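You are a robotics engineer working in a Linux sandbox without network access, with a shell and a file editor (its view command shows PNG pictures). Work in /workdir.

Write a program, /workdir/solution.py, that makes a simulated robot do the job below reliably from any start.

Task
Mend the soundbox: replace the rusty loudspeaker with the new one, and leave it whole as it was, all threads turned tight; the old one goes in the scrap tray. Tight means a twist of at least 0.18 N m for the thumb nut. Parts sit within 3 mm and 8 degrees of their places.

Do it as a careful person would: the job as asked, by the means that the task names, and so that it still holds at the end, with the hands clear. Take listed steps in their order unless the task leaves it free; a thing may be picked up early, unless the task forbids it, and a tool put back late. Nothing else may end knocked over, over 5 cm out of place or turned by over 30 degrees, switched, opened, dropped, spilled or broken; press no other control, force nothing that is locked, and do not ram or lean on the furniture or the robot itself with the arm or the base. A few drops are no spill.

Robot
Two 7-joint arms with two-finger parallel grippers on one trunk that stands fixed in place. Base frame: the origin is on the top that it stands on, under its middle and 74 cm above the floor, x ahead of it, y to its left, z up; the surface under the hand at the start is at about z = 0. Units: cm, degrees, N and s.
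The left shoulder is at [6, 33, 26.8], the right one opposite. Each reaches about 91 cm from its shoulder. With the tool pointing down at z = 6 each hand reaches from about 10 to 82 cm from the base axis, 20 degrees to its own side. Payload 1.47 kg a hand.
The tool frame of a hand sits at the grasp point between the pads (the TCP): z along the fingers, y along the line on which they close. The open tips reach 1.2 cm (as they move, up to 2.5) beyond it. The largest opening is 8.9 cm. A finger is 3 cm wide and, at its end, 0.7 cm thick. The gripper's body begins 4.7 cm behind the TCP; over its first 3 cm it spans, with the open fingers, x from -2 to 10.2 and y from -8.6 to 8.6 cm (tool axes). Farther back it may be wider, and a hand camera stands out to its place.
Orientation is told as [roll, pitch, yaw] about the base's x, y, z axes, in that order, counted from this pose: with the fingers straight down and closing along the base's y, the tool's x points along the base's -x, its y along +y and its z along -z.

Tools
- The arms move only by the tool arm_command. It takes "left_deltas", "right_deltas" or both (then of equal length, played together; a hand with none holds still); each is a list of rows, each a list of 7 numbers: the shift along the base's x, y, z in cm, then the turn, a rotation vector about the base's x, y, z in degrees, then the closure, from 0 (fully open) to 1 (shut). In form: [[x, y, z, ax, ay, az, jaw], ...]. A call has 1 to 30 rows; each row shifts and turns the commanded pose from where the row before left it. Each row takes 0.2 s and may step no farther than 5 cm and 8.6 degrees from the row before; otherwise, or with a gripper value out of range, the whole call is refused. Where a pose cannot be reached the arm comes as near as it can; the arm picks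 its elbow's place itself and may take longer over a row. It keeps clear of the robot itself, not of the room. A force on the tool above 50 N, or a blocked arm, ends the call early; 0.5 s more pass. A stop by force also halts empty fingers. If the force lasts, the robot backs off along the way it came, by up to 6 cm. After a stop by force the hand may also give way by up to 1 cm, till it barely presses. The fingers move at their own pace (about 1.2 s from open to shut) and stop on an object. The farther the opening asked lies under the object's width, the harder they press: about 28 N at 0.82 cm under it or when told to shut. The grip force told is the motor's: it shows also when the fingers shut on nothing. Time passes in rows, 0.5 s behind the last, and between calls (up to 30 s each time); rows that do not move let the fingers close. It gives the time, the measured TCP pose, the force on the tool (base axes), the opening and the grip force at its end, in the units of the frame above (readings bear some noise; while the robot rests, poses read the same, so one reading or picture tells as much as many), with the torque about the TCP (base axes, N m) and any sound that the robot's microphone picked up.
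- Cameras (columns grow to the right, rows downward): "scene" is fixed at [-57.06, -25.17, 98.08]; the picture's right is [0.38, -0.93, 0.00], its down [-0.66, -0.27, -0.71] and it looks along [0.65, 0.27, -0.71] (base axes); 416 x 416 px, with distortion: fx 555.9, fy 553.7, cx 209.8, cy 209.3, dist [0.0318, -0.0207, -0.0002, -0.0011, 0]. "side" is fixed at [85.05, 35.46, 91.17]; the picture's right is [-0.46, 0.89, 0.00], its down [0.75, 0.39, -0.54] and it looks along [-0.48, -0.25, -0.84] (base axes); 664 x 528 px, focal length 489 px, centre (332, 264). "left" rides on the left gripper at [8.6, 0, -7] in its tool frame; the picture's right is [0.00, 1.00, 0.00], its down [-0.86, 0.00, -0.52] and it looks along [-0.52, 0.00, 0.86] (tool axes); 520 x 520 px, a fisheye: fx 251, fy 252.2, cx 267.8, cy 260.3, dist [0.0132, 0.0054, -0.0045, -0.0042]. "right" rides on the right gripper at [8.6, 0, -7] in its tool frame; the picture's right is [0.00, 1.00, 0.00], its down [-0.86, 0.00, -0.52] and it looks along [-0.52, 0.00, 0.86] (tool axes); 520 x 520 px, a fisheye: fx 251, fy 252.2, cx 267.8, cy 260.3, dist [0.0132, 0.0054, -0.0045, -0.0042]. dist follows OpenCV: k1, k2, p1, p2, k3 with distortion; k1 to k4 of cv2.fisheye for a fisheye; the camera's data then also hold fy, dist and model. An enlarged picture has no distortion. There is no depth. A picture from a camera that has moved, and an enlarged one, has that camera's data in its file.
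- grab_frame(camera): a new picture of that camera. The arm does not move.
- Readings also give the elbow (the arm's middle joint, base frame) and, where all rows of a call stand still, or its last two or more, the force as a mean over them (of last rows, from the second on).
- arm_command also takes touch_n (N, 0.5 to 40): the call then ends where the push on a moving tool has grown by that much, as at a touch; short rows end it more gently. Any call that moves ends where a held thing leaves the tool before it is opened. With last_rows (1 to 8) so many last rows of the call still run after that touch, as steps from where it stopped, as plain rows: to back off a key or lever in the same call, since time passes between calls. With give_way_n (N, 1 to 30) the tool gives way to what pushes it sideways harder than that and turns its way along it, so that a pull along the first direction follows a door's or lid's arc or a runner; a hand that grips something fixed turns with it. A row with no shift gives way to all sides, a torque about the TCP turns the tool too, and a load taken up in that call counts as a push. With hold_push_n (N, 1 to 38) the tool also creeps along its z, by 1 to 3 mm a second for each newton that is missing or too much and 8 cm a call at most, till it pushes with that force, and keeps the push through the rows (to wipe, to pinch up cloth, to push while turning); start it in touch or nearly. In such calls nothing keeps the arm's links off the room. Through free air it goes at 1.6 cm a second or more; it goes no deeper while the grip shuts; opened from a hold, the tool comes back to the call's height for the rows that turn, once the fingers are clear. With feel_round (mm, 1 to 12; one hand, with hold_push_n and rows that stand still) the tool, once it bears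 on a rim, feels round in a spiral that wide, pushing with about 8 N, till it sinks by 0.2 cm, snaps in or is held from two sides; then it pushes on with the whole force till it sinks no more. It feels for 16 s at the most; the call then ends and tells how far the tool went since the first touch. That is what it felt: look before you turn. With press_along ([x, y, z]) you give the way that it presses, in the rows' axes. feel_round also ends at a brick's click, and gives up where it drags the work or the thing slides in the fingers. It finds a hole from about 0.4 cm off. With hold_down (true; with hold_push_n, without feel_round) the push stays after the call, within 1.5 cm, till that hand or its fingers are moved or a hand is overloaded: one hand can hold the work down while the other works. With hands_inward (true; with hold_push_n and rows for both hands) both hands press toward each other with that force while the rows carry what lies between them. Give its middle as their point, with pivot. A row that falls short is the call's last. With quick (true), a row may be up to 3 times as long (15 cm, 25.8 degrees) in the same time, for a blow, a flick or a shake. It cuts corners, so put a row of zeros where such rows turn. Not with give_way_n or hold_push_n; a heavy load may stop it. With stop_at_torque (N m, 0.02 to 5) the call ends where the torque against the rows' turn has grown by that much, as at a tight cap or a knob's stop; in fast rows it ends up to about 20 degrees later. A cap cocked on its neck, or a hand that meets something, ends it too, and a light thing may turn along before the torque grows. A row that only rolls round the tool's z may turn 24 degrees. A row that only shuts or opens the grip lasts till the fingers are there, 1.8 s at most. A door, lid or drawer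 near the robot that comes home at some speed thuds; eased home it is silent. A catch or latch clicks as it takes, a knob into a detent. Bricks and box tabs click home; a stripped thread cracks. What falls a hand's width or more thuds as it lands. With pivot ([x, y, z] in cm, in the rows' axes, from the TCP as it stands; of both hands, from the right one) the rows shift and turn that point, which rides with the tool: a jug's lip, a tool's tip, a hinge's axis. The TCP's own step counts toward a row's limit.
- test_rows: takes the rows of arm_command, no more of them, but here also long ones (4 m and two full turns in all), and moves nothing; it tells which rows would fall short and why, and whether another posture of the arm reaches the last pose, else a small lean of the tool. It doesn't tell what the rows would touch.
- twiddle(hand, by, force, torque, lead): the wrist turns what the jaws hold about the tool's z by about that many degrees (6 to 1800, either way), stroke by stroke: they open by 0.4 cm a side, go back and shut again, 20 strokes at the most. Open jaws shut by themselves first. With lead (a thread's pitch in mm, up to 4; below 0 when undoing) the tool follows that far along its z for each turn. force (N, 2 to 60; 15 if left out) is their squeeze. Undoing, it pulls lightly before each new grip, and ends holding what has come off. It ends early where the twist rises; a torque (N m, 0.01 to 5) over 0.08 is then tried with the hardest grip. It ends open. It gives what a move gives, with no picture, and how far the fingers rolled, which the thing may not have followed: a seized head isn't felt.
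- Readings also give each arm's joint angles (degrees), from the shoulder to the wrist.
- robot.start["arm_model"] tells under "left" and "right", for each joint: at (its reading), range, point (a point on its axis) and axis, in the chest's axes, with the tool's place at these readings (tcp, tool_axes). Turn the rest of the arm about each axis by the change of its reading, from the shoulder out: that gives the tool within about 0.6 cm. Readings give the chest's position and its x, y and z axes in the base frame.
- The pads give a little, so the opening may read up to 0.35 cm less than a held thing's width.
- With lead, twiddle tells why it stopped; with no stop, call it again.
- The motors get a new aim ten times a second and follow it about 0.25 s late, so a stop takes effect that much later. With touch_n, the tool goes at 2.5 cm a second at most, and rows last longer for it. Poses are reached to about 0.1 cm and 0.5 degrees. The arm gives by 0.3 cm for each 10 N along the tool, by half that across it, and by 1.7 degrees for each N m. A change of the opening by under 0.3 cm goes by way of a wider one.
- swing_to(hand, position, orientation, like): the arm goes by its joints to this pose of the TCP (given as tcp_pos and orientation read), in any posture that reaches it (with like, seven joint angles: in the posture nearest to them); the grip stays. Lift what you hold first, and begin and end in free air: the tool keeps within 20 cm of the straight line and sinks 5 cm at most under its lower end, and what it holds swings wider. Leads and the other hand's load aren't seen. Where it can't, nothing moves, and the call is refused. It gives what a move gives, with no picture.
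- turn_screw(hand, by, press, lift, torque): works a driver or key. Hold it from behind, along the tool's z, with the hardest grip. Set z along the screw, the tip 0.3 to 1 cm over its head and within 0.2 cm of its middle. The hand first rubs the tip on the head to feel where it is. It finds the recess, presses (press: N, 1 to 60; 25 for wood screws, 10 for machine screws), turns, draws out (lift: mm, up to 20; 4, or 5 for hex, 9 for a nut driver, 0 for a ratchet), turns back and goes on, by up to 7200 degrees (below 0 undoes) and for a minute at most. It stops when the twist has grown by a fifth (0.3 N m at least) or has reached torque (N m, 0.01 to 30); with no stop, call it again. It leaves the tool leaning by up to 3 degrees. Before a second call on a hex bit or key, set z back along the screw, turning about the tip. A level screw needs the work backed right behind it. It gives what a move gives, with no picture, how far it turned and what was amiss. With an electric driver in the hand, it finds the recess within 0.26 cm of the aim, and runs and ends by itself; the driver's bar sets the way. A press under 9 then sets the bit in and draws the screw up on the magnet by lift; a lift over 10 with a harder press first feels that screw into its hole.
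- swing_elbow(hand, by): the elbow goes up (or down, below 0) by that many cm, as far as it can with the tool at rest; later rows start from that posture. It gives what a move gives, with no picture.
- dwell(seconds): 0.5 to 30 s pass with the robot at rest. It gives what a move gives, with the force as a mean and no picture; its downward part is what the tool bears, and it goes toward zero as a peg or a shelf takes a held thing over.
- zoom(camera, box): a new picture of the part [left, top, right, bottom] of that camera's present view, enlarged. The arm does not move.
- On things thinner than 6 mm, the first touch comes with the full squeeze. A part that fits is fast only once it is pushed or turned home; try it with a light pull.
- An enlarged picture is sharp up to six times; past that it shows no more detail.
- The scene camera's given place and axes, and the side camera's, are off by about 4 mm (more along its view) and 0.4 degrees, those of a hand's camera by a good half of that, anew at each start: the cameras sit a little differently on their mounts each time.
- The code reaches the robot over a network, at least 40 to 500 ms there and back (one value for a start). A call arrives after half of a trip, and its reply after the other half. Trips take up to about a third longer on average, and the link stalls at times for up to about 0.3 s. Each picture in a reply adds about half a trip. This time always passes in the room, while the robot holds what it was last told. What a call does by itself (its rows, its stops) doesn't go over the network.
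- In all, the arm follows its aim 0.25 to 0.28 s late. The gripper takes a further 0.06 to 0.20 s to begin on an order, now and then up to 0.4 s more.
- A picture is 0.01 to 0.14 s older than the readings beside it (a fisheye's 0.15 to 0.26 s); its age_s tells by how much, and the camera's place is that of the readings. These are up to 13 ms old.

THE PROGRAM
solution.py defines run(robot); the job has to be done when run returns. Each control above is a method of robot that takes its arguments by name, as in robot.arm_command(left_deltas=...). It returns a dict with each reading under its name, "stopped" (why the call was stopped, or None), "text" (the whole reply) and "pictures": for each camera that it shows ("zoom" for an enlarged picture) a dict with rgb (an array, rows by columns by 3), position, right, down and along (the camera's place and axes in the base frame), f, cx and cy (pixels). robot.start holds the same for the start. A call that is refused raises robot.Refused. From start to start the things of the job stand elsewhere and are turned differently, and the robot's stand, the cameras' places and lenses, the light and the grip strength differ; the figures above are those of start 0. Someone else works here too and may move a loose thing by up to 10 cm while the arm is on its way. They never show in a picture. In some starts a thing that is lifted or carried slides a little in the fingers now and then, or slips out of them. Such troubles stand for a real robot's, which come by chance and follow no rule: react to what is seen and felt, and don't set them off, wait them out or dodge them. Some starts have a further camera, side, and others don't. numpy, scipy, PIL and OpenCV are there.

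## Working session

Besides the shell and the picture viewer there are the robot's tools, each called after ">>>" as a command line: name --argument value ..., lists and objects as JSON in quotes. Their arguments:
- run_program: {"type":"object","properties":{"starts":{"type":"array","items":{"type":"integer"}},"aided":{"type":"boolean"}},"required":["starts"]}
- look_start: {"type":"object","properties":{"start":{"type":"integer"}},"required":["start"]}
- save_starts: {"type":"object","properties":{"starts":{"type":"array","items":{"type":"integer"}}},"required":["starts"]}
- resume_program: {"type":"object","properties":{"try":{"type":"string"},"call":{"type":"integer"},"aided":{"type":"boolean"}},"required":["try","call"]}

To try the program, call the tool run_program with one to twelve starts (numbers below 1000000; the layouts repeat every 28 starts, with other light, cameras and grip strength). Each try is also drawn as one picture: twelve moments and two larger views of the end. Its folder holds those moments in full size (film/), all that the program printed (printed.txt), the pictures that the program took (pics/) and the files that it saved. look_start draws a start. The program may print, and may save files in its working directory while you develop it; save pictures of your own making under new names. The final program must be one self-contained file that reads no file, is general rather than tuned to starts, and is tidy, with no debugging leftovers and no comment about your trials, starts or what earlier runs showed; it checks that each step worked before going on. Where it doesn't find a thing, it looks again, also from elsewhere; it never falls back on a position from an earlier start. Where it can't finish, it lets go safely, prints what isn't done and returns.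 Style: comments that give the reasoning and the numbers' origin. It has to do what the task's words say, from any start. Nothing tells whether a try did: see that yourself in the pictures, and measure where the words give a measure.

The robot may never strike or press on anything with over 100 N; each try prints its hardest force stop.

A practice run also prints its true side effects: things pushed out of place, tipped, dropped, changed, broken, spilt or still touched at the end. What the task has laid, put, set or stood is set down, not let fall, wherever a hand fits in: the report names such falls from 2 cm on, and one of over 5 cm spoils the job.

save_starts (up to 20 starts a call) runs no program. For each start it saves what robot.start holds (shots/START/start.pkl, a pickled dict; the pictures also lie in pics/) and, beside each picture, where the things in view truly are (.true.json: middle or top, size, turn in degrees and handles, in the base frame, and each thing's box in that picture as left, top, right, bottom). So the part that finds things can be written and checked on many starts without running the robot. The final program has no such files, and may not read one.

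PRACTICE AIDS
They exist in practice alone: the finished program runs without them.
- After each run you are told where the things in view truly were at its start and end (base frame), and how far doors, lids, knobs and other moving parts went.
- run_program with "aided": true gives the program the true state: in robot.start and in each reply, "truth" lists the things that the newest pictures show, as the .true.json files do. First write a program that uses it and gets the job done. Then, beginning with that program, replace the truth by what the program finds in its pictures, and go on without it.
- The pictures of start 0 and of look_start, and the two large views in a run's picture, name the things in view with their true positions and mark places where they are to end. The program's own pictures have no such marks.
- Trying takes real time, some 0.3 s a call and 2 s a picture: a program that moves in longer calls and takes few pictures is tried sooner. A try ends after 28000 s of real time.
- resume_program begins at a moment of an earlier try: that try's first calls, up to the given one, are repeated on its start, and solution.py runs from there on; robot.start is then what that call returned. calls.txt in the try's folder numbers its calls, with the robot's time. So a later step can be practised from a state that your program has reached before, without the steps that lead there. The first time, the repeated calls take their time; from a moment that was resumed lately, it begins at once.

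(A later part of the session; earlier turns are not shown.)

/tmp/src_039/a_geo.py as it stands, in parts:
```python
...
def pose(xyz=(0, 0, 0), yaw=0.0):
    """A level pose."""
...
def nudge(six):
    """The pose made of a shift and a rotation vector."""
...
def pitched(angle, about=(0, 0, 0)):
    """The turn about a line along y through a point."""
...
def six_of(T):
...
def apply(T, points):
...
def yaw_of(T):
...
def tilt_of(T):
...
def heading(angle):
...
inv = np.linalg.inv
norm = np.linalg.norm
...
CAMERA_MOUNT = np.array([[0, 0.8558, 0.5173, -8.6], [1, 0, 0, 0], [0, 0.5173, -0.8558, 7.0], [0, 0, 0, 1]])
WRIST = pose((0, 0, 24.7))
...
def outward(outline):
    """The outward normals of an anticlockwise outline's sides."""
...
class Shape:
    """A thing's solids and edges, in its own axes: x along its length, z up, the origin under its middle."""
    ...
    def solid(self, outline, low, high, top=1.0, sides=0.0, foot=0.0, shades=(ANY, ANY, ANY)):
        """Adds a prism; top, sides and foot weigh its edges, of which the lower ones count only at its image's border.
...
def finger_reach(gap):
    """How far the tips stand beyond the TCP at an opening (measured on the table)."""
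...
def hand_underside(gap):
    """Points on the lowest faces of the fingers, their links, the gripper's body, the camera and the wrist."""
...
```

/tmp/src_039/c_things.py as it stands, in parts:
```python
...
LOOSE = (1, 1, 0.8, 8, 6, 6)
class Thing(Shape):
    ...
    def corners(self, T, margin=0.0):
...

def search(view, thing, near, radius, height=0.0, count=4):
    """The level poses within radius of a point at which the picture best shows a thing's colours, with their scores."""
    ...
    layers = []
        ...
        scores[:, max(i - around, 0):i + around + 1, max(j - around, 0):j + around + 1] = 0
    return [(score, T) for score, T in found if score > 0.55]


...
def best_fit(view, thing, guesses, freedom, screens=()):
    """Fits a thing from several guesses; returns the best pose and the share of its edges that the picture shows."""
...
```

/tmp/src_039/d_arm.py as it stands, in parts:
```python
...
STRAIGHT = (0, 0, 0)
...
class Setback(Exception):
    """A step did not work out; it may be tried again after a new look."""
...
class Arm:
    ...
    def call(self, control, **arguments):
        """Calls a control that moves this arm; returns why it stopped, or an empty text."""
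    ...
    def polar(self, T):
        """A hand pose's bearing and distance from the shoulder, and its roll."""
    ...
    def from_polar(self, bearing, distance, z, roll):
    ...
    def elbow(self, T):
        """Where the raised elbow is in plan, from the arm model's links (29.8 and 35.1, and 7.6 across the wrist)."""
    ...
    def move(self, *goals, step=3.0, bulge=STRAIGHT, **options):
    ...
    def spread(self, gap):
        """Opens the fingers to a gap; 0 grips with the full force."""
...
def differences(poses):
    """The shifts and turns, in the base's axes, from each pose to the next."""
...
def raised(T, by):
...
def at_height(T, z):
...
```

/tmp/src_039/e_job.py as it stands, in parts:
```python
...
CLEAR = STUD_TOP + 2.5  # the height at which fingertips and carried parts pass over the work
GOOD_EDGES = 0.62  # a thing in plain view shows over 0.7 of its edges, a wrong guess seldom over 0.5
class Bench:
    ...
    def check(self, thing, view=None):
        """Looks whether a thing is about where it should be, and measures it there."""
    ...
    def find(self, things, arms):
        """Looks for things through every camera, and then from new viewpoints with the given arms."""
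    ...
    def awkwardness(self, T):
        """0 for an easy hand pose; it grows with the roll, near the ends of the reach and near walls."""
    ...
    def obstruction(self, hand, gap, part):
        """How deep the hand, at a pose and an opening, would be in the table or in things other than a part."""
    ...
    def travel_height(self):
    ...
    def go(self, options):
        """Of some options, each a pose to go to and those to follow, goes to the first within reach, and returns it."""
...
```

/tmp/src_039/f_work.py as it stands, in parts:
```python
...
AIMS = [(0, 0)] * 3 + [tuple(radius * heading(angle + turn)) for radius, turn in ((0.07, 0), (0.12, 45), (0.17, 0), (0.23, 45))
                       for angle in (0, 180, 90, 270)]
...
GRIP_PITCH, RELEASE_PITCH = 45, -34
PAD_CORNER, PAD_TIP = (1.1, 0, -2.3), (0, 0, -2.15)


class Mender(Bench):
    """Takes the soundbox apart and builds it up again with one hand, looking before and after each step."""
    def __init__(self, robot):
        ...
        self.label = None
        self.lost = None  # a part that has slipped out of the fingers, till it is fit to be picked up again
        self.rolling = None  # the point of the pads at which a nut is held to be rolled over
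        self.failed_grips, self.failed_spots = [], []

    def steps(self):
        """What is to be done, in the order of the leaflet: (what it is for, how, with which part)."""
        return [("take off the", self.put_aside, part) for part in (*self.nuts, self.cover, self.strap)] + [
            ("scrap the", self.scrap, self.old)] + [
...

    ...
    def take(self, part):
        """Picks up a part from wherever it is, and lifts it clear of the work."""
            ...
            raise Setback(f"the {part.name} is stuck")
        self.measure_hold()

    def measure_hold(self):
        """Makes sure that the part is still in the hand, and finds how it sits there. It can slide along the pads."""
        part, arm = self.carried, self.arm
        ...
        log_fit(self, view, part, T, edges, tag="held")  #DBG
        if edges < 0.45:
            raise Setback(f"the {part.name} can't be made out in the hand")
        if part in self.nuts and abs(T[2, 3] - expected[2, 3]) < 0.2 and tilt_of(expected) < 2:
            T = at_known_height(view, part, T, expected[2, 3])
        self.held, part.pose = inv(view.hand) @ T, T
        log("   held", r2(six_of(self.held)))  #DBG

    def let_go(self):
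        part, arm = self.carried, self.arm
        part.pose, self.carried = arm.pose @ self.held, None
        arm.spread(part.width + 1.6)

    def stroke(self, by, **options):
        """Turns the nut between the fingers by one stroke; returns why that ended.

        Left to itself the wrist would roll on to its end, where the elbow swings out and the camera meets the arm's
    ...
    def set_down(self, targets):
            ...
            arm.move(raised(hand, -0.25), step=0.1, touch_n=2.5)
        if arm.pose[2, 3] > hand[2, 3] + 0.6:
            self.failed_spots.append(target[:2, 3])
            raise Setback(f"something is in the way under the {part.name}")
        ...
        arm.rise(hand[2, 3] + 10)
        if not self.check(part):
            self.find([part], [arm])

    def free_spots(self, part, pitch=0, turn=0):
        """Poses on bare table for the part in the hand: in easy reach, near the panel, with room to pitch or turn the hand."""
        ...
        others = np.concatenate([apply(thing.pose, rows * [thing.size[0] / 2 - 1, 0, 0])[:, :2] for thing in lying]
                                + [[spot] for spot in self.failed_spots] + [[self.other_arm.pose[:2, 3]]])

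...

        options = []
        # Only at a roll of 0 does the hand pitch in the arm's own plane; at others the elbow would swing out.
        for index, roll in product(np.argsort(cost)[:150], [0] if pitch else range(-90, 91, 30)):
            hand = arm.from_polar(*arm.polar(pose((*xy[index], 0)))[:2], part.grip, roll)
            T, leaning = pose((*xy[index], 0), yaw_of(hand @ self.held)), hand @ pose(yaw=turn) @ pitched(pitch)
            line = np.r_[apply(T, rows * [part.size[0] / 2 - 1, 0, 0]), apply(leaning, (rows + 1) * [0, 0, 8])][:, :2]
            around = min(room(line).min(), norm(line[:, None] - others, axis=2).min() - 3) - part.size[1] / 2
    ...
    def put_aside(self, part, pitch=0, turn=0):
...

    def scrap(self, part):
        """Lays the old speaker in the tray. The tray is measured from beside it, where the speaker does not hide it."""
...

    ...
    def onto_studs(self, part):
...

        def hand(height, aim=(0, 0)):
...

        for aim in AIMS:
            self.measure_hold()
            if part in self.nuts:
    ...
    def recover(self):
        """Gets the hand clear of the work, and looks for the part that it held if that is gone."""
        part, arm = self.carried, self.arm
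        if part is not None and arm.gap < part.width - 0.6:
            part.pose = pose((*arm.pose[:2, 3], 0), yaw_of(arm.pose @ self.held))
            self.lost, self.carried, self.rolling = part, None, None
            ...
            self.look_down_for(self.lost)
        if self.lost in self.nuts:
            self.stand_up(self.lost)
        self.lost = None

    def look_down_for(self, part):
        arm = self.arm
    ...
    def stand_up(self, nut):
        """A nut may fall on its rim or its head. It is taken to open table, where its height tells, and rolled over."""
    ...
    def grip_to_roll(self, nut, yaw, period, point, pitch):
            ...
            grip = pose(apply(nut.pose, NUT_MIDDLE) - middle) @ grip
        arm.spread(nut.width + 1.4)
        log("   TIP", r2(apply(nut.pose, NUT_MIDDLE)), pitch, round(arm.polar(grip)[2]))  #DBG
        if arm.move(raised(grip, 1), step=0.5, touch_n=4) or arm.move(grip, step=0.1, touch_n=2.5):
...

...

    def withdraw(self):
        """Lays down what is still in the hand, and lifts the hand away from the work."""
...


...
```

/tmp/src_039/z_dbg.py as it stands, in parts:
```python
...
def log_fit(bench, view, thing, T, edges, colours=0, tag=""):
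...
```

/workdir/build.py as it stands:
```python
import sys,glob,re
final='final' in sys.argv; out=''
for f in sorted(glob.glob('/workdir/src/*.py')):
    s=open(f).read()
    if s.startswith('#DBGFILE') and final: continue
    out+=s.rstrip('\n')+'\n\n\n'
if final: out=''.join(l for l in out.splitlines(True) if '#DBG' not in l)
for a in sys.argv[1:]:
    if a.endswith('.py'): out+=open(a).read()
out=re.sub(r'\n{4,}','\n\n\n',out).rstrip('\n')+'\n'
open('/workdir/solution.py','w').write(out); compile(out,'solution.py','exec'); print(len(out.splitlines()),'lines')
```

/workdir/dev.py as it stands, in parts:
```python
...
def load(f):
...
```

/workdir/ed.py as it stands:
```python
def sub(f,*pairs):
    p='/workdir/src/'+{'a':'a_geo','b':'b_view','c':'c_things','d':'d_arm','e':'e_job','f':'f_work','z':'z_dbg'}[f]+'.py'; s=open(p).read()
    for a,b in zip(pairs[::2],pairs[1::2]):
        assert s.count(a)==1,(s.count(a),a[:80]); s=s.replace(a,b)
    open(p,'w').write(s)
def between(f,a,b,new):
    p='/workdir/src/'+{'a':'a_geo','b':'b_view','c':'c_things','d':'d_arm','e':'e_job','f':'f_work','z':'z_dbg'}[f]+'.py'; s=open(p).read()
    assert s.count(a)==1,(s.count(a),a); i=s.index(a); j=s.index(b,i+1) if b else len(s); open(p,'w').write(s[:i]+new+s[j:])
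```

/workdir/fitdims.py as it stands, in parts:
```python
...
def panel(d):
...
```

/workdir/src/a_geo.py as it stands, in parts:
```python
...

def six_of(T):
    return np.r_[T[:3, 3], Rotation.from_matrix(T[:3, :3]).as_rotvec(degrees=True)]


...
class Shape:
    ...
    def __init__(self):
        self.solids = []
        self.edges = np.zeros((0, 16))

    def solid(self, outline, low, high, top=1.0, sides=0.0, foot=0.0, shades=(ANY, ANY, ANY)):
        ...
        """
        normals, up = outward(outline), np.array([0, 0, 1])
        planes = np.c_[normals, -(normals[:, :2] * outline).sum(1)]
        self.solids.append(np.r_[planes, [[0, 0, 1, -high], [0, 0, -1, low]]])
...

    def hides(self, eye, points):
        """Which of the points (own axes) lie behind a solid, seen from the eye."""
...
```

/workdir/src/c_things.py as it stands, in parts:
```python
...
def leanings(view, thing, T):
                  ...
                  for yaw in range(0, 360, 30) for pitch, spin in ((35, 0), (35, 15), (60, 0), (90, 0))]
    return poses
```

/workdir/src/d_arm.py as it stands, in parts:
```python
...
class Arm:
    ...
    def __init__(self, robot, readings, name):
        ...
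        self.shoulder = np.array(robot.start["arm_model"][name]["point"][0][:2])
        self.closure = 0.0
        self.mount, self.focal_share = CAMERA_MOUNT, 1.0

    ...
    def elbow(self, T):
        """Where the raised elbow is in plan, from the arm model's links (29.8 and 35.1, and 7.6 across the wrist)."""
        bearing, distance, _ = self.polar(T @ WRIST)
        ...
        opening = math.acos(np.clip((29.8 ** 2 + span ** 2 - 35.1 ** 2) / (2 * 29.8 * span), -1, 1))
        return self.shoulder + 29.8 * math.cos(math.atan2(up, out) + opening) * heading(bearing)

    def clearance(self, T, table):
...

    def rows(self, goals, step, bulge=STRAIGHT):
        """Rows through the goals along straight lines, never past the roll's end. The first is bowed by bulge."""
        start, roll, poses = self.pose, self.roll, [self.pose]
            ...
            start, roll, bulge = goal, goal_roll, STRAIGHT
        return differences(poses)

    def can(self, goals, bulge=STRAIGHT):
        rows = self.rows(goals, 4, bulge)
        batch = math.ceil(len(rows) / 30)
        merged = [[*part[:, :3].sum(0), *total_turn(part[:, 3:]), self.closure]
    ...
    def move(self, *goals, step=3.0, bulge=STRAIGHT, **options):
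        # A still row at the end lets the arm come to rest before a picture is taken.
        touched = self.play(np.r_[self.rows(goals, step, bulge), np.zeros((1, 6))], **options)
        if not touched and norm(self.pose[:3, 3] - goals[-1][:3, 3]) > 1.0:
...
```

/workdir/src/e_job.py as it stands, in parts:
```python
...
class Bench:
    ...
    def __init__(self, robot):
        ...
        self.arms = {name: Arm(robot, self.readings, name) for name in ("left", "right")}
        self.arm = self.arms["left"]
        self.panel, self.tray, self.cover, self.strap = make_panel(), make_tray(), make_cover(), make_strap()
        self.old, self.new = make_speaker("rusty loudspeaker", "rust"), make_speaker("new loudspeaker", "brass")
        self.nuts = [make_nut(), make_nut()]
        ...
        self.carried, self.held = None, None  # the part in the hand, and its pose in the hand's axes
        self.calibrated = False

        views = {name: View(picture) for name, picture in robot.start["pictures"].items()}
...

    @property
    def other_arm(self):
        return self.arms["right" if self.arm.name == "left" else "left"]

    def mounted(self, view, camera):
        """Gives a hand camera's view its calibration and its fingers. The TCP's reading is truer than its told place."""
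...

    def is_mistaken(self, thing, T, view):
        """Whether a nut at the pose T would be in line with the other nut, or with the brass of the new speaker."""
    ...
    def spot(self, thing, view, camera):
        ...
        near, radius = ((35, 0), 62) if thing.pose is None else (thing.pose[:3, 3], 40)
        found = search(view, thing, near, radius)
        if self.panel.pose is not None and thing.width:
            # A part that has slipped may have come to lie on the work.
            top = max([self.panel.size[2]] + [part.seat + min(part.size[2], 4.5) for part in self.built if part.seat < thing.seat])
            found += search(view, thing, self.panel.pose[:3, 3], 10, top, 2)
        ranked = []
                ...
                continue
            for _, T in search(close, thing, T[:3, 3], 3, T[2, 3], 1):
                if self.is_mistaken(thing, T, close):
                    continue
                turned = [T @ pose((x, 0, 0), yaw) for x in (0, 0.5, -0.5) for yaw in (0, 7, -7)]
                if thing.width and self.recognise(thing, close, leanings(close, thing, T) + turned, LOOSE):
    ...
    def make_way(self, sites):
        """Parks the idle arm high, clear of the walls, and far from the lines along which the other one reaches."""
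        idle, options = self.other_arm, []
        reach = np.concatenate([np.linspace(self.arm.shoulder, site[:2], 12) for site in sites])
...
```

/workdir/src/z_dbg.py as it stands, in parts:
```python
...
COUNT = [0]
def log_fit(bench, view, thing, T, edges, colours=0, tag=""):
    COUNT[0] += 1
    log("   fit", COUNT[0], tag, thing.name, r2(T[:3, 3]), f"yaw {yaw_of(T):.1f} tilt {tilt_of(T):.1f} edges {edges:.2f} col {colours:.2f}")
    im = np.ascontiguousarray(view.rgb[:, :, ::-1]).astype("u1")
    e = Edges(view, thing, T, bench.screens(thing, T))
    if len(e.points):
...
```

View /tmp/t.png

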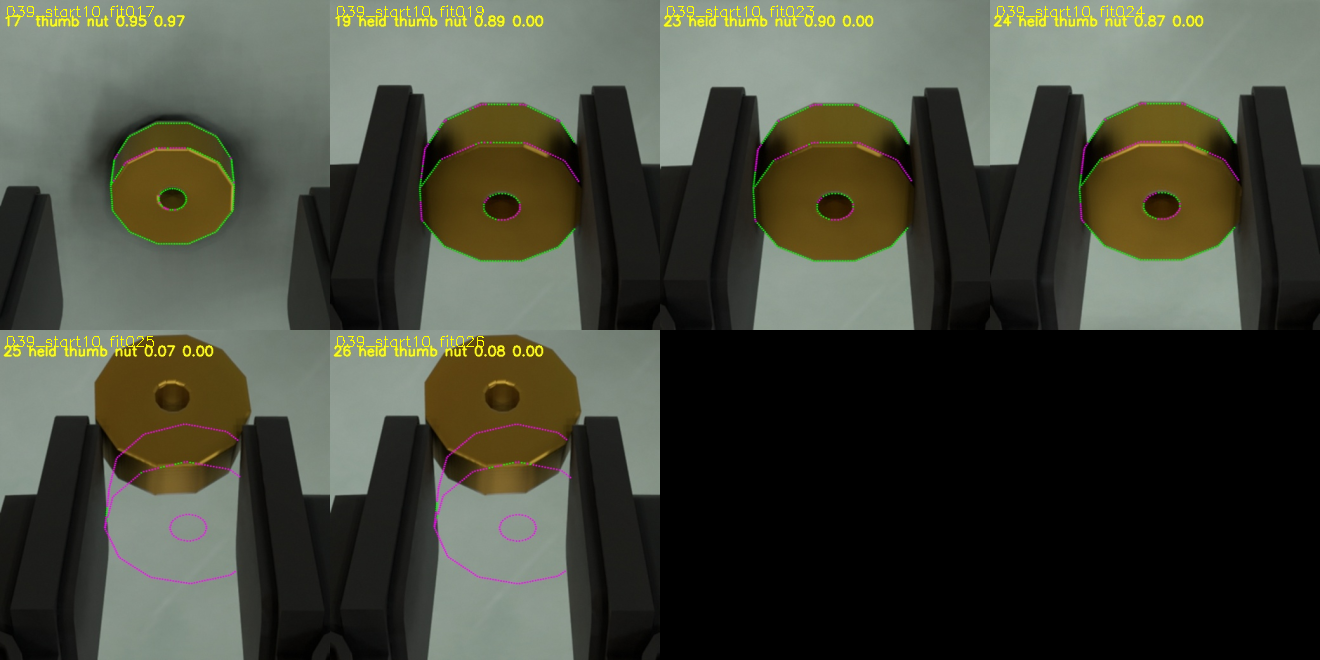

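```bash
cd /workdir; cat > /tmp/e1.py <<'E'
from ed import *
sub('d', '''        self.closure = 0.0
        self.mount''', '''        self.closure, self.other = 0.0, None
        self.mount''',
'''        """Where the raised elbow is in plan, from the arm model's links (29.8 and 35.1, and 7.6 across the wrist)."""''',
'''        """Where the raised elbow is, from the arm model's links (29.8 and 35.1, and 7.6 across the wrist)."""''',
'''        return self.shoulder + 29.8 * math.cos(math.atan2(up, out) + opening) * heading(bearing)
''', '''        forward, rise = 29.8 * heading(math.degrees(math.atan2(up, out) + opening))
        return np.r_[self.shoulder + forward * heading(bearing), 26.8 + rise]

    def skeleton(self, T):
        """The camera's place, and then points along the hand and the forearm."""
        wrist = (T @ WRIST)[:3, 3]
        return np.r_[[(T @ CAMERA_MOUNT)[:3, 3]], np.linspace(T[:3, 3], wrist, 4), np.linspace(wrist, self.elbow(T), 5)]
''',
'''    def rows(self, goals, step, bulge=STRAIGHT):
        """Rows through the goals''', '''    def way(self, goals, step, bulge):
        """Poses through the goals''',
'''        return differences(poses)

    def can(self, goals, bulge=STRAIGHT):
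        rows = self.rows(goals, 4, bulge)
''', '''        return poses

    def can(self, goals, bulge=STRAIGHT):
        """Whether a way is open. The robot's own test leaves out the cameras, so these are kept 12 from the other arm."""
        way, theirs = self.way(goals, 4, bulge), self.other.skeleton(self.other.pose)
        gaps = [norm(np.r_[mine - theirs[0], theirs - mine[0]], axis=1).min() for mine in map(self.skeleton, way)]
        if min(gaps) < min(12, gaps[0] - 0.5):
            log("   cannot", self.name, "cameras", r2([gaps[0], min(gaps)]))  #DBG
            return False
        rows = differences(way)
''',
'''np.r_[self.rows(goals, step, bulge), np.zeros((1, 6))]''', '''np.r_[differences(self.way(goals, step, bulge)), np.zeros((1, 6))]''')
sub('e', '''        self.arm = self.arms["left"]
''', '''        self.arm = self.arms["left"]
        self.arm.other, self.arms["right"].other = self.arms["right"], self.arm
''', '''    @property
    def other_arm(self):
        return self.arms["right" if self.arm.name == "left" else "left"]

''', '', 'self.other_arm, []', 'self.arm.other, []')
s=open('src/f_work.py').read().replace('self.other_arm','arm.other'); open('src/f_work.py','w').write(s)
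sub('f', '''("take off the", self.put_aside, part)''', '''("take off the", self.take_off, part)''',
'''        """Makes sure that the part is still in the hand, and finds how it sits there. It can slide along the pads."""''',
'''        """Finds how the part sits in the hand, for it can slide along the pads. Returns whether it could be made out."""''',
'''        if edges < 0.45:
            raise Setback(f"the {part.name} can't be made out in the hand")
''', '''        if edges < 0.45:
            return False
''',
'''        log("   held", r2(six_of(self.held)))  #DBG
''', '''        log("   held", r2(six_of(self.held)))  #DBG
        return True

    def confirm_hold(self):
        """A part that has turned so far in the fingers that it can't be measured is laid down to be gripped anew."""
        part = self.carried
        if not self.measure_hold():
            self.put_aside(part)
            raise Setback(f"the {part.name} has turned in the fingers")
''',
'''        if arm.pose[2, 3] > hand[2, 3] + 0.6:
            self.failed_spots''', '''        # An early touch comes either from a part that has slid in the fingers, or from something under it.
        if arm.pose[2, 3] > hand[2, 3] + 0.6 and self.measure_hold() and part.corners(part.pose)[:, 2].min() > target[2, 3] + 0.6:
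            self.failed_spots''',
'''        if not self.check(part):
            self.find([part], [arm])

    def free_spots''', '''        if not self.check(part) or tilt_of(part.pose) > 8:
            self.lost = part
            raise Setback(f"the {part.name} does not lie as it was set down")

    def free_spots''',
'''    def scrap(self, part):''', '''    def take_off(self, part):
        # A nut that has slipped has already been stood on open table.
        if part in self.built or self.carried or part not in self.nuts:
            self.put_aside(part)

    def scrap(self, part):''',
'''        for aim in AIMS:
            self.measure_hold()''', '''        for aim in AIMS:
            self.confirm_hold()''',
'''  #DBG
            self.measure_hold()
            if arm.pose[2, 3] < hand(rest + 0.2)''', '''  #DBG
            self.confirm_hold()
            if arm.pose[2, 3] < hand(rest + 0.2)''')
E
PYTHONPATH=. python3 /tmp/e1.py; python3 build.py; grep -n "\.rows(" src/*.py run_*.py; python3 - <<'E'
import pickle
s=pickle.load(open('/workdir/runs/039_start10/state401.pk','rb'))['start']
print(s['arm_model']['left']['range'])
E
grep -h " held " runs/03[15]_*/log.txt | grep fit | awk '{for(i=1;i<=NF;i++) if($i=="edges") print $4,$5,$(i+1)}' | sort -k3 -n | head -12
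```

```text
1603 lines
[[-175.0, 175.0], [-116.0, 118.0], [-175.0, 175.0], [-3.0, 181.0], [-175.0, 175.0], [-95.0, 178.0], [-175.0, 175.0]]
rear cover 0.22
thumb nut 0.60
thumb nut 0.64
clamp strap 0.65
thumb nut 0.70
thumb nut 0.71
thumb nut 0.74
clamp strap 0.75
thumb nut 0.75
thumb nut 0.75
thumb nut 0.75
thumb nut 0.76
```

```bash
cd /workdir; cp -r src /tmp/src_040fix; cat > /tmp/e2.py <<'E'
from ed import *
sub('a', '''def six_of(T):''', '''def banked(angle):
    """The turn about x, which runs along a part."""
    return nudge([0, 0, 0, angle, 0, 0])


def six_of(T):''',
'''        self.solids = []
''', '''        self.prisms, self.solids = [], []
''',
'''        normals, up = outward(outline), np.array([0, 0, 1])
''', '''        self.prisms.append((outline, low, high))
        normals, up = outward(outline), np.array([0, 0, 1])
''',
'''    def hides(self, eye, points):''', '''    def vertices(self, T):
        return apply(T, [(*corner, z) for outline, *heights in self.prisms for corner in outline for z in heights])

    def all_round(self):
        """The same solids with all their edges, to be recognised from any side."""
        shape = Shape()
        for prism in self.prisms:
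            shape.solid(*prism, sides=1, foot=1)
        return shape

    def hides(self, eye, points):''')
sub('c', '''def search(view, thing, near, radius, height=0.0, count=4):''', '''def search(view, thing, near, radius, height=0.0, count=4, least=0.55):''',
'if score > 0.55]', 'if score > least]')
s=open('src/c_things.py').read().rstrip('\n')+'''


def topplings(view, thing, T):
    """A long part in all the ways it can lie, on a face or on two edges, in the same place in the picture as a level pose."""
    poses = []
    for bank, shift in product((0, 90, -90, 104, -104, 147, -147, 180), (0, 0.6, -0.6)):
        lying = T @ pose((0, shift, 0)) @ banked(bank) @ pose((0, 0, -thing.size[2] / 2))
        lying[2, 3] += T[2, 3] - thing.vertices(lying)[:, 2].min()
        rise, ray = (lying @ pose((0, 0, thing.size[2] / 2)))[2, 3] - T[2, 3] - thing.size[2] / 2, view.eye - T[:3, 3]
        poses.append(pose([*(ray[:2] / ray[2] * rise), 0]) @ lying)
    return poses
'''
open('src/c_things.py','w').write(s)
sub('e', '''        self.calibrated = False
''', '''        self.lost = None  # a part that has slipped out of the fingers, till it is fit to be picked up again
        self.calibrated = False
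''',
'''    def is_mistaken(self''', '''    def is_toppled(self, part, view, T):
        """Whether a long part lies on its side or back near a level pose; if so, its pose is kept."""
        shape, screens = part.all_round(), self.screens(part, T)
        T, edges = best_fit(view, shape, topplings(view, part, T), LOOSE, screens)
        log_fit(self, view, shape, T, edges, tag="toppled", name=part.name)  #DBG
        if edges > GOOD_EDGES and tilt_of(T) > 45:
            part.pose = T
        return part.pose is T

    def is_mistaken(self''',
'''        found = search(view, thing, near, radius)
''', '''        # A toppled part shows only some of its colours.
        may_topple = thing is self.lost and thing not in self.nuts
        least = 0.4 if may_topple else 0.55
        found = search(view, thing, near, radius, least=least)
''',
'''self.panel.pose[:3, 3], 10, top, 2)''', '''self.panel.pose[:3, 3], 10, top, 2, least)''',
'''3, T[2, 3], 1):
                if self.is_mistaken(thing, T, close):
                    continue
''', '''3, T[2, 3], 1, least):
                if self.is_mistaken(thing, T, close):
                    continue
                if may_topple and self.is_toppled(thing, close, T):
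                    return True
''')
sub('z', '''def log_fit(bench, view, thing, T, edges, colours=0, tag=""):
''', '''def log_fit(bench, view, thing, T, edges, colours=0, tag="", name=None):
    if name: thing.name = name
''', 'bench.screens(thing, T))', 'bench.screens(thing, T) if not name else [])')
sub('f', '''        self.lost = None  # a part that has slipped out of the fingers, till it is fit to be picked up again
        self.rolling = None  # the point of the pads at which a nut is held to be rolled over
''', '''        self.rolling = None  # the pitch and the turn of the hand with which the part in it is to be tipped out
''',
'''        if not self.check(part) or tilt_of(part.pose) > 8:
            self.lost = part
            raise Setback(f"the {part.name} does not lie as it was set down")
''', '''        lost, self.lost = self.lost, part
        if not self.check(part):
            self.find([part], [arm])
        if tilt_of(part.pose) > 8:
            raise Setback(f"the {part.name} does not lie flat")
        self.lost = lost
''',
'''        for index, roll in product(np.argsort(cost)[:150], [0] if pitch else range(-90, 91, 30)):
            hand = arm.from_polar(*arm.polar(pose((*xy[index], 0)))[:2], part.grip, roll)
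            T, leaning = pose((*xy[index], 0), yaw_of(hand @ self.held)), hand @ pose(yaw=turn) @ pitched(pitch)
''', '''        for index, roll in product(np.argsort(cost)[:150], [turn] if pitch else range(-90, 91, 30)):
            hand = arm.from_polar(*arm.polar(pose((*xy[index], 0)))[:2], part.grip, roll)
            T, leaning = pose((*xy[index], 0), yaw_of(hand @ self.held)), hand @ pose(yaw=-turn) @ pitched(pitch) @ pose(yaw=turn * bool(pitch))
''',
'''        # Only at a roll of 0 does the hand pitch in the arm's own plane; at others the elbow would swing out.
''', '''        # The hand is only pitched in the arm's own plane, or the elbow would swing out.
''',
'''        if self.lost in self.nuts:
            self.stand_up(self.lost)
''', '''        if self.lost in self.nuts:
            self.stand_up(self.lost)
        elif self.lost:
            self.turn_over(self.lost)
''')
between('f', '''        arm.spread(nut.width + 1.4)
        log("   TIP"''', '''    def withdraw(self)''', '''        self.pinch(nut, grip, nut.width, (RELEASE_PITCH, 0))

    def turn_over(self, part):
        """A long part that has fallen on its side or back is tipped over, by a quarter turn at a time."""
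        for _ in range(8):
            if self.rolling:
                self.tip_out(part)
            elif tilt_of(part.pose) > 45:
                self.grip_to_tip(part)
            else:
                return
        raise Setback(f"the {part.name} could not be turned over")

    def grip_to_tip(self, part):
        """Takes a toppled part by its upper edges, so lightly that it slides off the lower finger when it is let go."""
        bank = math.degrees(math.atan2(*part.pose[2, 1:3]))
        square = banked(90 * round(bank / 90))
        y, z = part.vertices(square)[:, 1:].T
        # On its back a part has a plate or a rim on top; on its side a speaker's magnet begins 0.9 under its flange.
        bite, pitch = (0.7, BACK_PITCH) if abs(bank) > 135 else (min(2, 0.45 * part.size[1]), SIDE_PITCH)
        y = y[z > z.max() - bite]
        middle = part.pose @ inv(square) @ pose((0, (y.min() + y.max()) / 2, z.max() - bite + finger_reach(np.ptp(y))))
        grips = sorted((middle, middle @ pose(yaw=180)), key=lambda T: self.awkwardness(T) + 8 * self.obstruction(T, np.ptp(y) + 1.4, part))
        _, grip = self.go([(at_height(grip, max(grip[2, 3] + 4, CLEAR + 2)), grip) for grip in grips])
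        self.pinch(part, grip, np.ptp(y), (pitch, math.copysign(90, bank if grip is middle else -bank)))

    def pinch(self, part, grip, width, rolling):
        """Comes straight down to a grip on a fallen part, and lifts it."""
        arm = self.arm
        arm.spread(width + 1.4)
        log("   TIP", r2(six_of(grip)), round(width, 2), rolling, round(arm.polar(grip)[2]))  #DBG
        if arm.move(raised(grip, 1), step=0.5, touch_n=4) or arm.move(grip, step=0.1, touch_n=2.5):
            arm.move(raised(arm.pose, 0.2))
        arm.spread(0)
        if abs(arm.gap - width) > 0.4:
            arm.spread(width + 1.4)
            raise Setback(f"the fingers missed the {part.name}")
        self.carried, self.held, self.rolling = part, inv(arm.pose) @ part.pose, rolling
        arm.rise(self.travel_height())

    def tip_out(self, part):
        """Sets a pinched part down on open table with the fingers pitched toward the shoulder, and draws them back."""
        arm, (pitch, turn), gap = self.arm, self.rolling, self.arm.gap + 1.4
        options = []
        for spot in self.free_spots(part, pitch, turn):
            level = arm.from_polar(*arm.polar(spot)[:2], self.travel_height(), 0)
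            hand = level @ pitched(pitch) @ pose(yaw=turn)
            lowest = min(part.vertices(hand @ self.held)[:, 2].min(), apply(hand, hand_underside(gap))[:, 2].min())
            options.append((level @ pose(yaw=turn), hand, raised(hand, -lowest)))
        _, leaning, hand = self.go(options)
        arm.move(leaning)
        if not arm.move(raised(hand, 1), step=0.5, touch_n=4):
            arm.move(hand, step=0.15, touch_n=2.5)
        part.pose, self.carried, self.rolling = pose([*(hand @ self.held)[:2, 3], 0], yaw_of(hand @ self.held)), None, None
        arm.spread(gap)
        if turn:
            arm.move(arm.pose @ pose((0, 0, 4)), step=0.5)
        self.look_down_for(part)

''')
sub('f', '''PAD_CORNER, PAD_TIP = (1.1, 0, -2.3), (0, 0, -2.15)
''', '''PAD_CORNER, PAD_TIP = (1.1, 0, -2.3), (0, 0, -2.15)
# A long part tips from its side once turned by 46 degrees at the most, and from its back by 65 (both for the cover).
SIDE_PITCH, BACK_PITCH = -58, -72
''',
'''        if part is not None and arm.gap < part.width - 0.6:
            part.pose''', '''        if part is not None and arm.gap < 0.6:
            part.pose''')
E
PYTHONPATH=. python3 /tmp/e2.py; grep -n "leaning = " src/f_work.py
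cat > run_top.py <<'E'

# ---- practice only: topples the long parts on purpose and lets the recovery deal with them
import random, pickle
def truth(b, part):
    th = [t for c in (b.arm.name, "scene") for t in b.robot.grab_frame(camera=c)["truth"] if t["name"] == part.name][:1]
    return [(t["centre"], t["yaw"], t["tilt"]) for t in th]
def dump(self):
    ix = {id(t): i for i, t in enumerate(self.things)}; n = lambda t: None if t is None else ix[id(t)]
    pickle.dump(dict(start=getattr(self, "first", None) or dict(self.robot.start), arm=self.arm.name, mount=self.arm.mount, focal=self.arm.focal_share, poses=[t.pose for t in self.things],
                     built={n(t): p for t, p in self.built.items()}, carried=n(self.carried), held=self.held, lost=n(self.lost), label=self.label,
                     bare=self.table.bare, bounds=self.table.bounds, closure=self.arm.closure), open(f"state{self.readings['time']:.0f}.pk", "wb"))
def load(robot, file):
    s = pickle.load(open(file, "rb")); now = dict(robot.start)
    class R:
        def __getattr__(self, k): return s["start"] if k == "start" else getattr(robot, k)
    b = Mender(R()); b.readings.update({k: v for k, v in now.items() if k not in ("pictures",)})
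    b.arm = b.arms[s["arm"]]; b.arm.mount, b.arm.focal_share, b.calibrated, b.arm.closure = s["mount"], s["focal"], True, s["closure"]
    t = lambda i: None if i is None else b.things[i]
    for th, p in zip(b.things, s["poses"]): th.pose = p
    b.built = {t(i): p for i, p in s["built"].items()}; b.carried, b.held, b.lost, b.label = t(s["carried"]), s["held"], t(s["lost"]), s["label"]
    b.table.bare, b.table.bounds = s["bare"], s["bounds"]
    b.arm.call("dwell", seconds=0.5)
    return b
_look = Mender.look_down_for
def look(self, part):
    try: _look(self, part)
    finally: log("TRUTH", part.name, truth(self, part), "seen", r2(apply(part.pose, (0, 0, part.size[2] / 2))), round(yaw_of(part.pose)), "bank", round(math.degrees(math.atan2(*part.pose[2, 1:3]))))
Mender.look_down_for = look
def attempt(b, action, tries=5):
    for k in range(tries):
        try:
            if k: b.recover()
            action(); return True
        except (Setback, b.robot.Refused) as t: log("SETBACK", t)
    return False
def run(robot):
    if STATE: b = load(robot, STATE)
    else:
        b = Mender(robot); attempt(b, b.begin)
        for verb, action, part in b.steps()[:4]: attempt(b, lambda: action(part))
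        dump(b)
    for name, back in PLAN:
        part = getattr(b, name); log("STEP", name, back)
        def topple():
            b.take(part); b.rolling = (-72, random.choice((90, -90))); b.lost = part; b.tip_out(part)
            if back and 45 < tilt_of(part.pose) < 135:
                b.grip_to_tip(part); b.rolling = (-72, -b.rolling[1]); b.tip_out(part)
        try: topple()
        except (Setback, robot.Refused) as t: log("SETBACK", t)
        ok = attempt(b, lambda: b.turn_over(part) if not b.carried or b.rolling else b.put_aside(part), 3); 
        log("RESULT", name, ok, truth(b, part)); print(name, ok, end="; ")
        b.lost = None
        if b.carried: break
STATE, PLAN = None, [("new", 0), ("cover", 0), ("strap", 0), ("new", 1), ("cover", 1), ("strap", 1)]
E
python3 build.py run_top.py
```

```text
277:            T, leaning = pose((*xy[index], 0), yaw_of(hand @ self.held)), hand @ pose(yaw=-turn) @ pitched(pitch) @ pose(yaw=turn * bool(pitch))
1743 lines
```

```bash
cd /workdir; cat > /tmp/e3.py <<'E'
from ed import *
sub('f', 'arm.gap < 0.6:\n            part.pose', 'arm.gap < (0.6 if self.rolling else part.width - 0.6):\n            part.pose')
E
PYTHONPATH=. python3 /tmp/e3.py; python3 build.py run_top.py
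```

```text
1743 lines
```

>>> run_program --starts '[0,12]' --aided true

```text
start 0: the program ran to its end; ended at 1220 s after 710 calls; force stops 0; side effects: pod cover is still touched; picture: runs/041_start0/film.png
truly, at the start (base frame, cm): speaker panel middle [38.3, 12.7, 4.5], turned -103.0 degrees; new loudspeaker middle [60.2, 37.6, 2.3], turned -136.0 degrees; rear cover middle [38.3, 12.7, 5.7], turned -103.0 degrees; thumb nut middle [39.6, 18.4, 8.0], turned -103.0 degrees; thumb nut middle [36.9, 6.9, 8.0], turned -103.0 degrees; pod scrap top [13.4, -10.3, 0.4], turned -161.0 degrees; leaflet middle [60.2, -2.1, 13.3], turned -132.0 degrees; spares board middle [53.3, 40.2, 0.8], turned -147.0 degrees; scrap tray middle [13.4, -10.3, 1.5], turned -161.0 degrees
truly, at the end (base frame, cm): speaker panel middle [38.1, 12.7, 4.5], turned -103.0 degrees; new loudspeaker middle [37.2, 49.5, 1.6], turned 119.0 degrees; clamp strap middle [20.1, 6.8, 0.6], turned 29.0 degrees; rear cover middle [20.8, -12.6, 34.7], turned -72.0 degrees; thumb nut middle [19.9, 12.0, 0.8], turned -169.0 degrees; thumb nut middle [34.0, 36.0, 0.8], turned -106.0 degrees; rusty loudspeaker middle [38.1, 12.7, 4.4], turned -103.0 degrees; pod scrap top [13.4, -10.3, 0.4], turned -161.0 degrees; scrap tray middle [13.4, -10.3, 1.5], turned -161.0 degrees
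new True; cover True; strap True; new True; cover False;

start 12: the program ran to its end; ended at 1055 s after 508 calls; force stops 0; side effects: pod new is still touched; picture: runs/041_start12/film.png
truly, at the start (base frame, cm): speaker panel middle [19.3, -13.2, 4.5], turned -54.0 degrees; new loudspeaker middle [25.6, 21.3, 2.8], turned -110.0 degrees; rear cover middle [19.3, -13.2, 5.7], turned -54.0 degrees; thumb nut middle [15.8, -8.4, 8.0], turned -54.0 degrees; thumb nut middle [22.8, -17.9, 8.0], turned -54.0 degrees; pod scrap top [25.1, -47.2, 0.4], turned -109.0 degrees; leaflet middle [50.9, -8.2, 13.3], turned -94.0 degrees; scrap tray middle [25.1, -47.2, 1.5], turned -109.0 degrees; spares board middle [22.0, 16.0, 0.8], turned -117.0 degrees
truly, at the end (base frame, cm): speaker panel middle [19.2, -13.3, 4.5], turned -54.0 degrees; new loudspeaker middle [31.4, -24.8, 35.9], turned 88.0 degrees; clamp strap middle [27.9, -29.9, 0.6], turned -172.0 degrees; thumb nut middle [30.0, -0.1, 0.8], turned -124.0 degrees; thumb nut middle [40.0, -56.0, 0.8], turned 168.0 degrees; rusty loudspeaker middle [19.2, -13.3, 4.4], turned -54.0 degrees; pod scrap top [25.1, -47.2, 0.4], turned -109.0 degrees; leaflet middle [50.9, -8.2, 13.3], turned -94.0 degrees; scrap tray middle [25.1, -47.2, 1.5], turned -109.0 degrees
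truly, parts that move: cooker lid turns from 0 (shut) to 95 (open) degrees: -0 at the start, -0 to -0 on the way, -0 at the end
new False;
```

```bash
cd /workdir; for s in 0 12; do echo == $s; awk '/^STEP new 0/{p=1} p' runs/041_start$s/log.txt | grep -E "^STEP|SETBACK|TRUTH|RESULT|TIP|toppled" | cut -c1-150; done;  awk '/^STEP new 0/{p=1} p' runs/041_start12/log.txt | grep cannot | sed 's/row [0-9, ]*(/(/' | cut -c1-170 | awk 'NR%25==1' | head -12
```

```text
== 0
STEP new 0
   fit 36 toppled new loudspeaker [39.16 50.51 0.33] yaw 118.6 tilt 179.2 edges 0.99 col 0.00
TRUTH new loudspeaker [([39.2, 50.5, 1.6], -61.0, 0)] seen [39.18 50.51 -1.22] 119 bank 179
   TIP [39.14 50.52 1.90 -0.87 -0.44 118.65] 5.0 (-72, 90.0) -89
   fit 37 toppled new loudspeaker [37.20 49.36 -0.03] yaw 119.3 tilt 2.3 edges 0.66 col 0.00
TRUTH new loudspeaker [([37.2, 49.5, 1.6], 119.0, 0)] seen [37.29 49.42 1.55] -61 bank 0
RESULT new True [([37.2, 49.5, 1.6], 119.0, 0)]
STEP cover 0
SETBACK the left arm was stopped: stopped in row 1 (left hand): the arm was blocked (arm near the robot's body); the commanded pose is now the measure
RESULT cover True [([28.1, 44.0, 2.9], 26.0, 0)]
STEP strap 0
   fit 42 toppled clamp strap [21.22 5.91 -0.04] yaw 27.1 tilt 173.2 edges 0.86 col 0.00
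TRUTH clamp strap [([21.3, 5.8, 0.6], 27.0, 0)] seen [21.18 5.96 -0.59] 27 bank -173
   TIP [21.37 5.75 1.74 -4.40 8.23 -152.80] 1.8 (-72, 90.0) 88
   fit 43 toppled clamp strap [20.07 6.93 -0.28] yaw 29.7 tilt 1.9 edges 0.77 col 0.00
TRUTH clamp strap [([20.1, 6.8, 0.6], 29.0, 0)] seen [20.10 6.93 0.30] 30 bank 0
RESULT strap True [([20.1, 6.8, 0.6], 29.0, 0)]
STEP new 1
SETBACK the fingers could not get around the new loudspeaker
RESULT new True [([37.2, 49.5, 1.6], 119.0, 0)]
STEP cover 1
SETBACK there is no room for the rear cover
SETBACK there is no room for the rear cover
SETBACK there is no room for the rear cover
SETBACK there is no room for the rear cover
RESULT cover False [([20.8, -12.6, 34.7], -72.0, 0)]
== 12
STEP new 0
SETBACK there is no room for the new loudspeaker
SETBACK the place is out of reach
SETBACK the place is out of reach
SETBACK the place is out of reach
RESULT new False [([31.4, -24.8, 35.9], 88.0, 1)]
   cannot right [10.00 6.00 5.90] 90 right hand would fall short: (row 24: the arm would meet the other arm; short by 0.0 cm and 12.0 degrees; no clear posture reaches th
   cannot right [10.00 6.00 5.90] 90 right hand would fall short: (row 24: the arm would meet the other arm; short by 0.0 cm and 5.0 degrees; no clear posture reaches the
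   cannot right [10.00 6.00 5.90] 90 right hand would fall short: (row 25: the arm would meet the other arm; short by 0.0 cm and 12.0 degrees; no clear posture reaches th
   cannot right [10.00 6.00 5.90] 90 right hand would fall short: (row 24: the arm would meet the other arm; short by 0.0 cm and 5.0 degrees; no clear posture reaches the
   cannot right [10.00 6.00 5.90] 90 right hand would fall short: (row 25: the arm would meet the other arm; short by 0.0 cm and 12.0 degrees; no clear posture reaches th
```

```bash
cd /workdir; awk '/^STEP new 0/{p=1} p' runs/041_start0/log.txt | grep -v "^   held" | sed 's/row [0-9, ]*(/(/' | cut -c1-150 | awk '/cannot/{c++; if(c>3) next} {print}' | sed -n '12,75p'
```

```text
831 l arm 5 {'touch_n': 10} [60.88 36.91 15.78] [-20.7, 0.0, -136.7] F [0.3, -0.2, -0.9] gap 3.61 e -6 j -31 40  
   fit 35 held new loudspeaker [59.78 38.03 11.75] yaw 43.6 tilt 21.1 edges 0.91 col 0.00
836 l arm 13  [41.98 52.01 15.87] [0.0, 0.2, -62.1] F [-0.6, 0.6, -1.4] gap 3.61 e 4 j -52 99  
839 l arm 11  [42.01 51.93 15.90] [-72.0, 0.0, -62.0] F [1.0, -0.4, -1.7] gap 3.61 e -6 j -37 71  
844 l arm 19 {'touch_n': 4} [42.03 51.95 6.90] [-71.9, 0.0, -62.0] F [0.2, -0.4, -1.6] gap 3.61 e -6 j -35 73  
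846 l arm 8 {'touch_n': 2.5} [41.96 52.01 5.95] [-71.9, 0.0, -62.5] F [-0.5, 0.4, -1.3] gap 3.61 e -6 j -34 73  
848 l arm 1  [41.97 52.02 5.95] [-71.9, 0.0, -62.5] F [-0.6, -0.5, 0.3] gap 5.01 e -6 j -34 73  
850 l arm 10  [44.44 53.53 7.04] [-71.9, 0.2, -62.3] F [0.1, 0.7, -0.2] gap 5.01 e -1 j -18 84  
852 l arm 5  [44.35 53.29 19.48] [-71.8, 0.1, -62.4] F [-0.5, 0.4, -1.0] gap 5.01 e 0 j -8 86  
855 l arm 11  [44.45 53.41 19.48] [-0.3, -0.2, -62.6] F [0.0, 0.0, -0.2] gap 5.01 e 0 j -7 90  
856 l arm 1  [44.47 53.41 19.46] [-0.3, -0.2, -62.6] F [-0.2, 0.9, 0.1] gap 8.9 e 0 j -7 90  
   fit 36 toppled new loudspeaker [39.16 50.51 0.33] yaw 118.6 tilt 179.2 edges 0.99 col 0.00
TRUTH new loudspeaker [([39.2, 50.5, 1.6], -61.0, 0)] seen [39.18 50.51 -1.22] 119 bank 179
866 l arm 26  [39.22 50.61 13.42] [-0.5, 0.8, 118.7] F [0.8, -0.1, 0.1] gap 8.9 e 2 j -20 -86  
867 l arm 1  [39.20 50.60 13.40] [-0.4, 0.8, 118.7] F [-0.1, -0.5, -0.2] gap 6.39 e 2 j -20 -86  
   TIP [39.14 50.52 1.90 -0.87 -0.44 118.65] 5.0 (-72, 90.0) -89
872 l arm 23 {'touch_n': 4} [39.20 50.57 2.92] [-0.4, 0.3, 118.7] F [0.8, -0.1, -0.3] gap 6.39 e -1 j -19 -94  
876 l arm 12 {'touch_n': 2.5} [39.21 50.55 2.11] [-0.9, 0.4, 118.7] F [0.2, -0.5, 0.0] gap 6.39 e -1 j -18 -95 stopped in (left hand): the force on th
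877 l arm 2  [39.20 50.54 2.27] [-0.9, 0.4, 118.7] F [0.3, 0.2, -0.6] gap 6.39 e -1 j -18 -95  
879 l arm 1  [39.32 50.63 2.55] [-1.4, 0.4, 118.8] F [-1.7, -0.4, 6.1] gap 4.7 e -1 j -19 -94  
881 l arm 6  [39.22 50.53 16.54] [-0.9, 0.3, 118.8] F [0.0, 0.3, -1.2] gap 4.58 e 3 j -19 -85  
882 l arm 1  [39.25 50.53 16.84] [-0.9, 0.2, 118.7] F [-0.5, 0.7, -1.6] gap 4.58 e 3 j -19 -84  
889 l arm 26  [41.91 51.98 16.80] [0.2, 0.3, -62.3] F [0.0, 0.3, -1.1] gap 4.58 e 0 j -2 91  
892 l arm 11  [41.90 52.01 16.95] [-72.4, -0.1, -61.9] F [0.2, 0.0, -1.1] gap 4.58 e -1 j -3 89  
897 l arm 21 {'touch_n': 4} [42.08 51.98 7.35] [-71.9, -0.1, -62.4] F [-1.0, 0.5, -1.4] gap 4.58 e 0 j -4 88  
899 l arm 8 {'touch_n': 2.5} [42.05 51.98 6.33] [-71.9, -0.1, -61.9] F [0.5, -0.3, -0.9] gap 4.58 e -1 j -4 88  
901 l arm 1  [42.04 51.98 6.33] [-71.9, -0.1, -61.9] F [0.2, 0.7, -0.3] gap 6.0 e -1 j -4 88  
903 l arm 10  [44.58 53.39 7.25] [-71.8, -0.1, -61.9] F [0.1, -0.3, -0.5] gap 6.0 e 0 j -3 89  
905 l arm 5  [44.32 53.20 19.51] [-71.9, 0.3, -62.0] F [-0.2, 1.1, -0.5] gap 6.0 e 0 j -9 87  
906 l arm 11  [44.60 53.32 19.57] [-66.1, 0.1, -62.1] F [1.0, 0.4, -1.0] gap 6.0 e 2 j -17 88  
908 l arm 1  [44.56 53.17 19.27] [-67.7, 1.3, -62.3] F [8.0, -2.7, -14.6] gap 8.71 e 1 j -17 88  
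   fit 37 toppled new loudspeaker [37.20 49.36 -0.03] yaw 119.3 tilt 2.3 edges 0.66 col 0.00
   fit 38  new loudspeaker [37.33 49.46 0.08] yaw 119.0 tilt 0.2 edges 0.96 col 0.86
TRUTH new loudspeaker [([37.2, 49.5, 1.6], 119.0, 0)] seen [37.29 49.42 1.55] -61 bank 0
RESULT new True [([37.2, 49.5, 1.6], 119.0, 0)]
STEP cover 0
   cannot left [28.05 43.98 7.25] 0 left hand would fall short: (row 1: the arm is stretched; short by 1.2 cm and 7.0 degrees; another posture of the 
   cannot left [28.05 43.98 7.25] 0 left hand would fall short: (row 2: joint 4 at its end (1 is at the shoulder); short by 0.2 cm and 7.0 degrees; an
   cannot left [28.05 43.98 7.65] 0 left hand would fall short: (row 1: the arm is stretched; short by 1.2 cm and 7.0 degrees; another posture of the 
922 r arm 8  [38.00 -21.24 47.98] [0.0, 0.0, 149.8] F [-1.2, 0.0, -0.3] gap 8.9 e 0 j 0 50  
985 l arm 8  [44.51 53.11 19.48] [-68.3, 1.4, -62.4] F [0.4, -1.2, -0.2] gap 8.86 e 0 j 2 91 stopped in (left hand): the arm was blocked (arm near the
SETBACK the left arm was stopped: stopped in (left hand): the arm was blocked (arm near the robot's body); the commanded pose is now the measured one
RESULT cover True [([28.1, 44.0, 2.9], 26.0, 0)]
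STEP strap 0
995 r arm 2  [37.92 -21.38 47.98] [0.1, 0.0, 149.9] F [-0.1, 0.3, 1.0] gap 8.9 e 0 j 0 50  
1003 l arm 22  [56.00 23.94 12.80] [-0.1, 0.1, 169.4] F [-0.2, 0.5, 0.3] gap 8.86 e 4 j 33 8  
1004 l arm 1  [56.01 23.95 12.80] [-0.1, 0.1, 169.5] F [0.7, 0.7, 0.0] gap 3.62 e 4 j 33 8  
   fit 39  clamp strap [56.03 23.98 -0.11] yaw 169.6 tilt 1.3 edges 0.91 col 0.97
1009 l arm 17 {'touch_n': 5} [56.13 23.92 5.27] [0.2, 0.2, 169.7] F [-0.9, -0.3, 0.7] gap 3.62 e 6 j 31 14  
   fit 40  clamp strap [56.05 23.98 -0.06] yaw 169.6 tilt 0.9 edges 0.86 col 0.97
1013 l arm 11 {'touch_n': 5} [55.92 23.92 2.78] [0.4, -0.3, 169.7] F [0.0, 0.4, -0.5] gap 3.62 e 6 j 29 15  
1014 l arm 2  [56.13 23.98 2.79] [-0.3, -0.2, 169.7] F [-0.2, -0.2, -0.3] gap 3.62 e 6 j 28 16  
1015 l arm 1  [56.13 24.00 2.80] [0.2, 0.1, 169.8] F [0.4, 0.6, -0.3] gap 3.62 e 6 j 29 15  
1016 l arm 1  [56.03 23.96 2.79] [0.1, 0.1, 169.3] F [0.2, -0.5, -0.7] gap 3.62 e 6 j 29 15  
1018 l arm 1  [56.03 23.98 2.78] [-0.1, 0.0, 169.3] F [-0.9, -0.7, -1.3] gap 1.79 e 7 j 29 15  
1024 l arm 5 {'touch_n': 10} [55.98 24.00 14.35] [-0.1, 0.0, 169.3] F [0.1, -0.8, -1.3] gap 1.79 e 4 j 34 7  
   fit 41 held clamp strap [55.97 24.02 11.48] yaw 169.1 tilt 1.0 edges 0.86 col 0.00
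1029 l arm 16  [21.99 3.98 14.52] [0.0, -0.2, -151.2] F [0.3, 0.5, -1.3] gap 1.79 e -14 j 54 63  
1032 l arm 11  [22.01 3.99 14.44] [-72.1, 0.2, -151.5] F [0.4, -0.2, -1.2] gap 1.79 e 12 j 48 116  
1037 l arm 18 {'touch_n': 4} [21.94 3.90 6.08] [-72.0, 0.1, -151.0] F [0.5, 0.1, -0.9] gap 1.79 e 12 j 44 115  
1039 l arm 8 {'touch_n': 2.5} [22.01 4.04 5.17] [-72.1, 0.1, -151.0] F [0.2, -0.2, -0.2] gap 1.79 e 12 j 43 115  
1040 l arm 1  [22.01 4.04 5.18] [-72.0, -0.1, -151.0] F [-0.1, -0.4, -0.5] gap 3.22 e 12 j 44 115  
1043 l arm 10  [23.92 0.76 6.42] [-72.1, -0.1, -151.0] F [-0.7, 0.5, -0.4] gap 3.22 e 10 j 42 113  
1045 l arm 6  [23.90 0.70 19.46] [-71.9, -0.1, -151.0] F [-0.1, 0.6, 0.6] gap 3.22 e 10 j 47 116  
```

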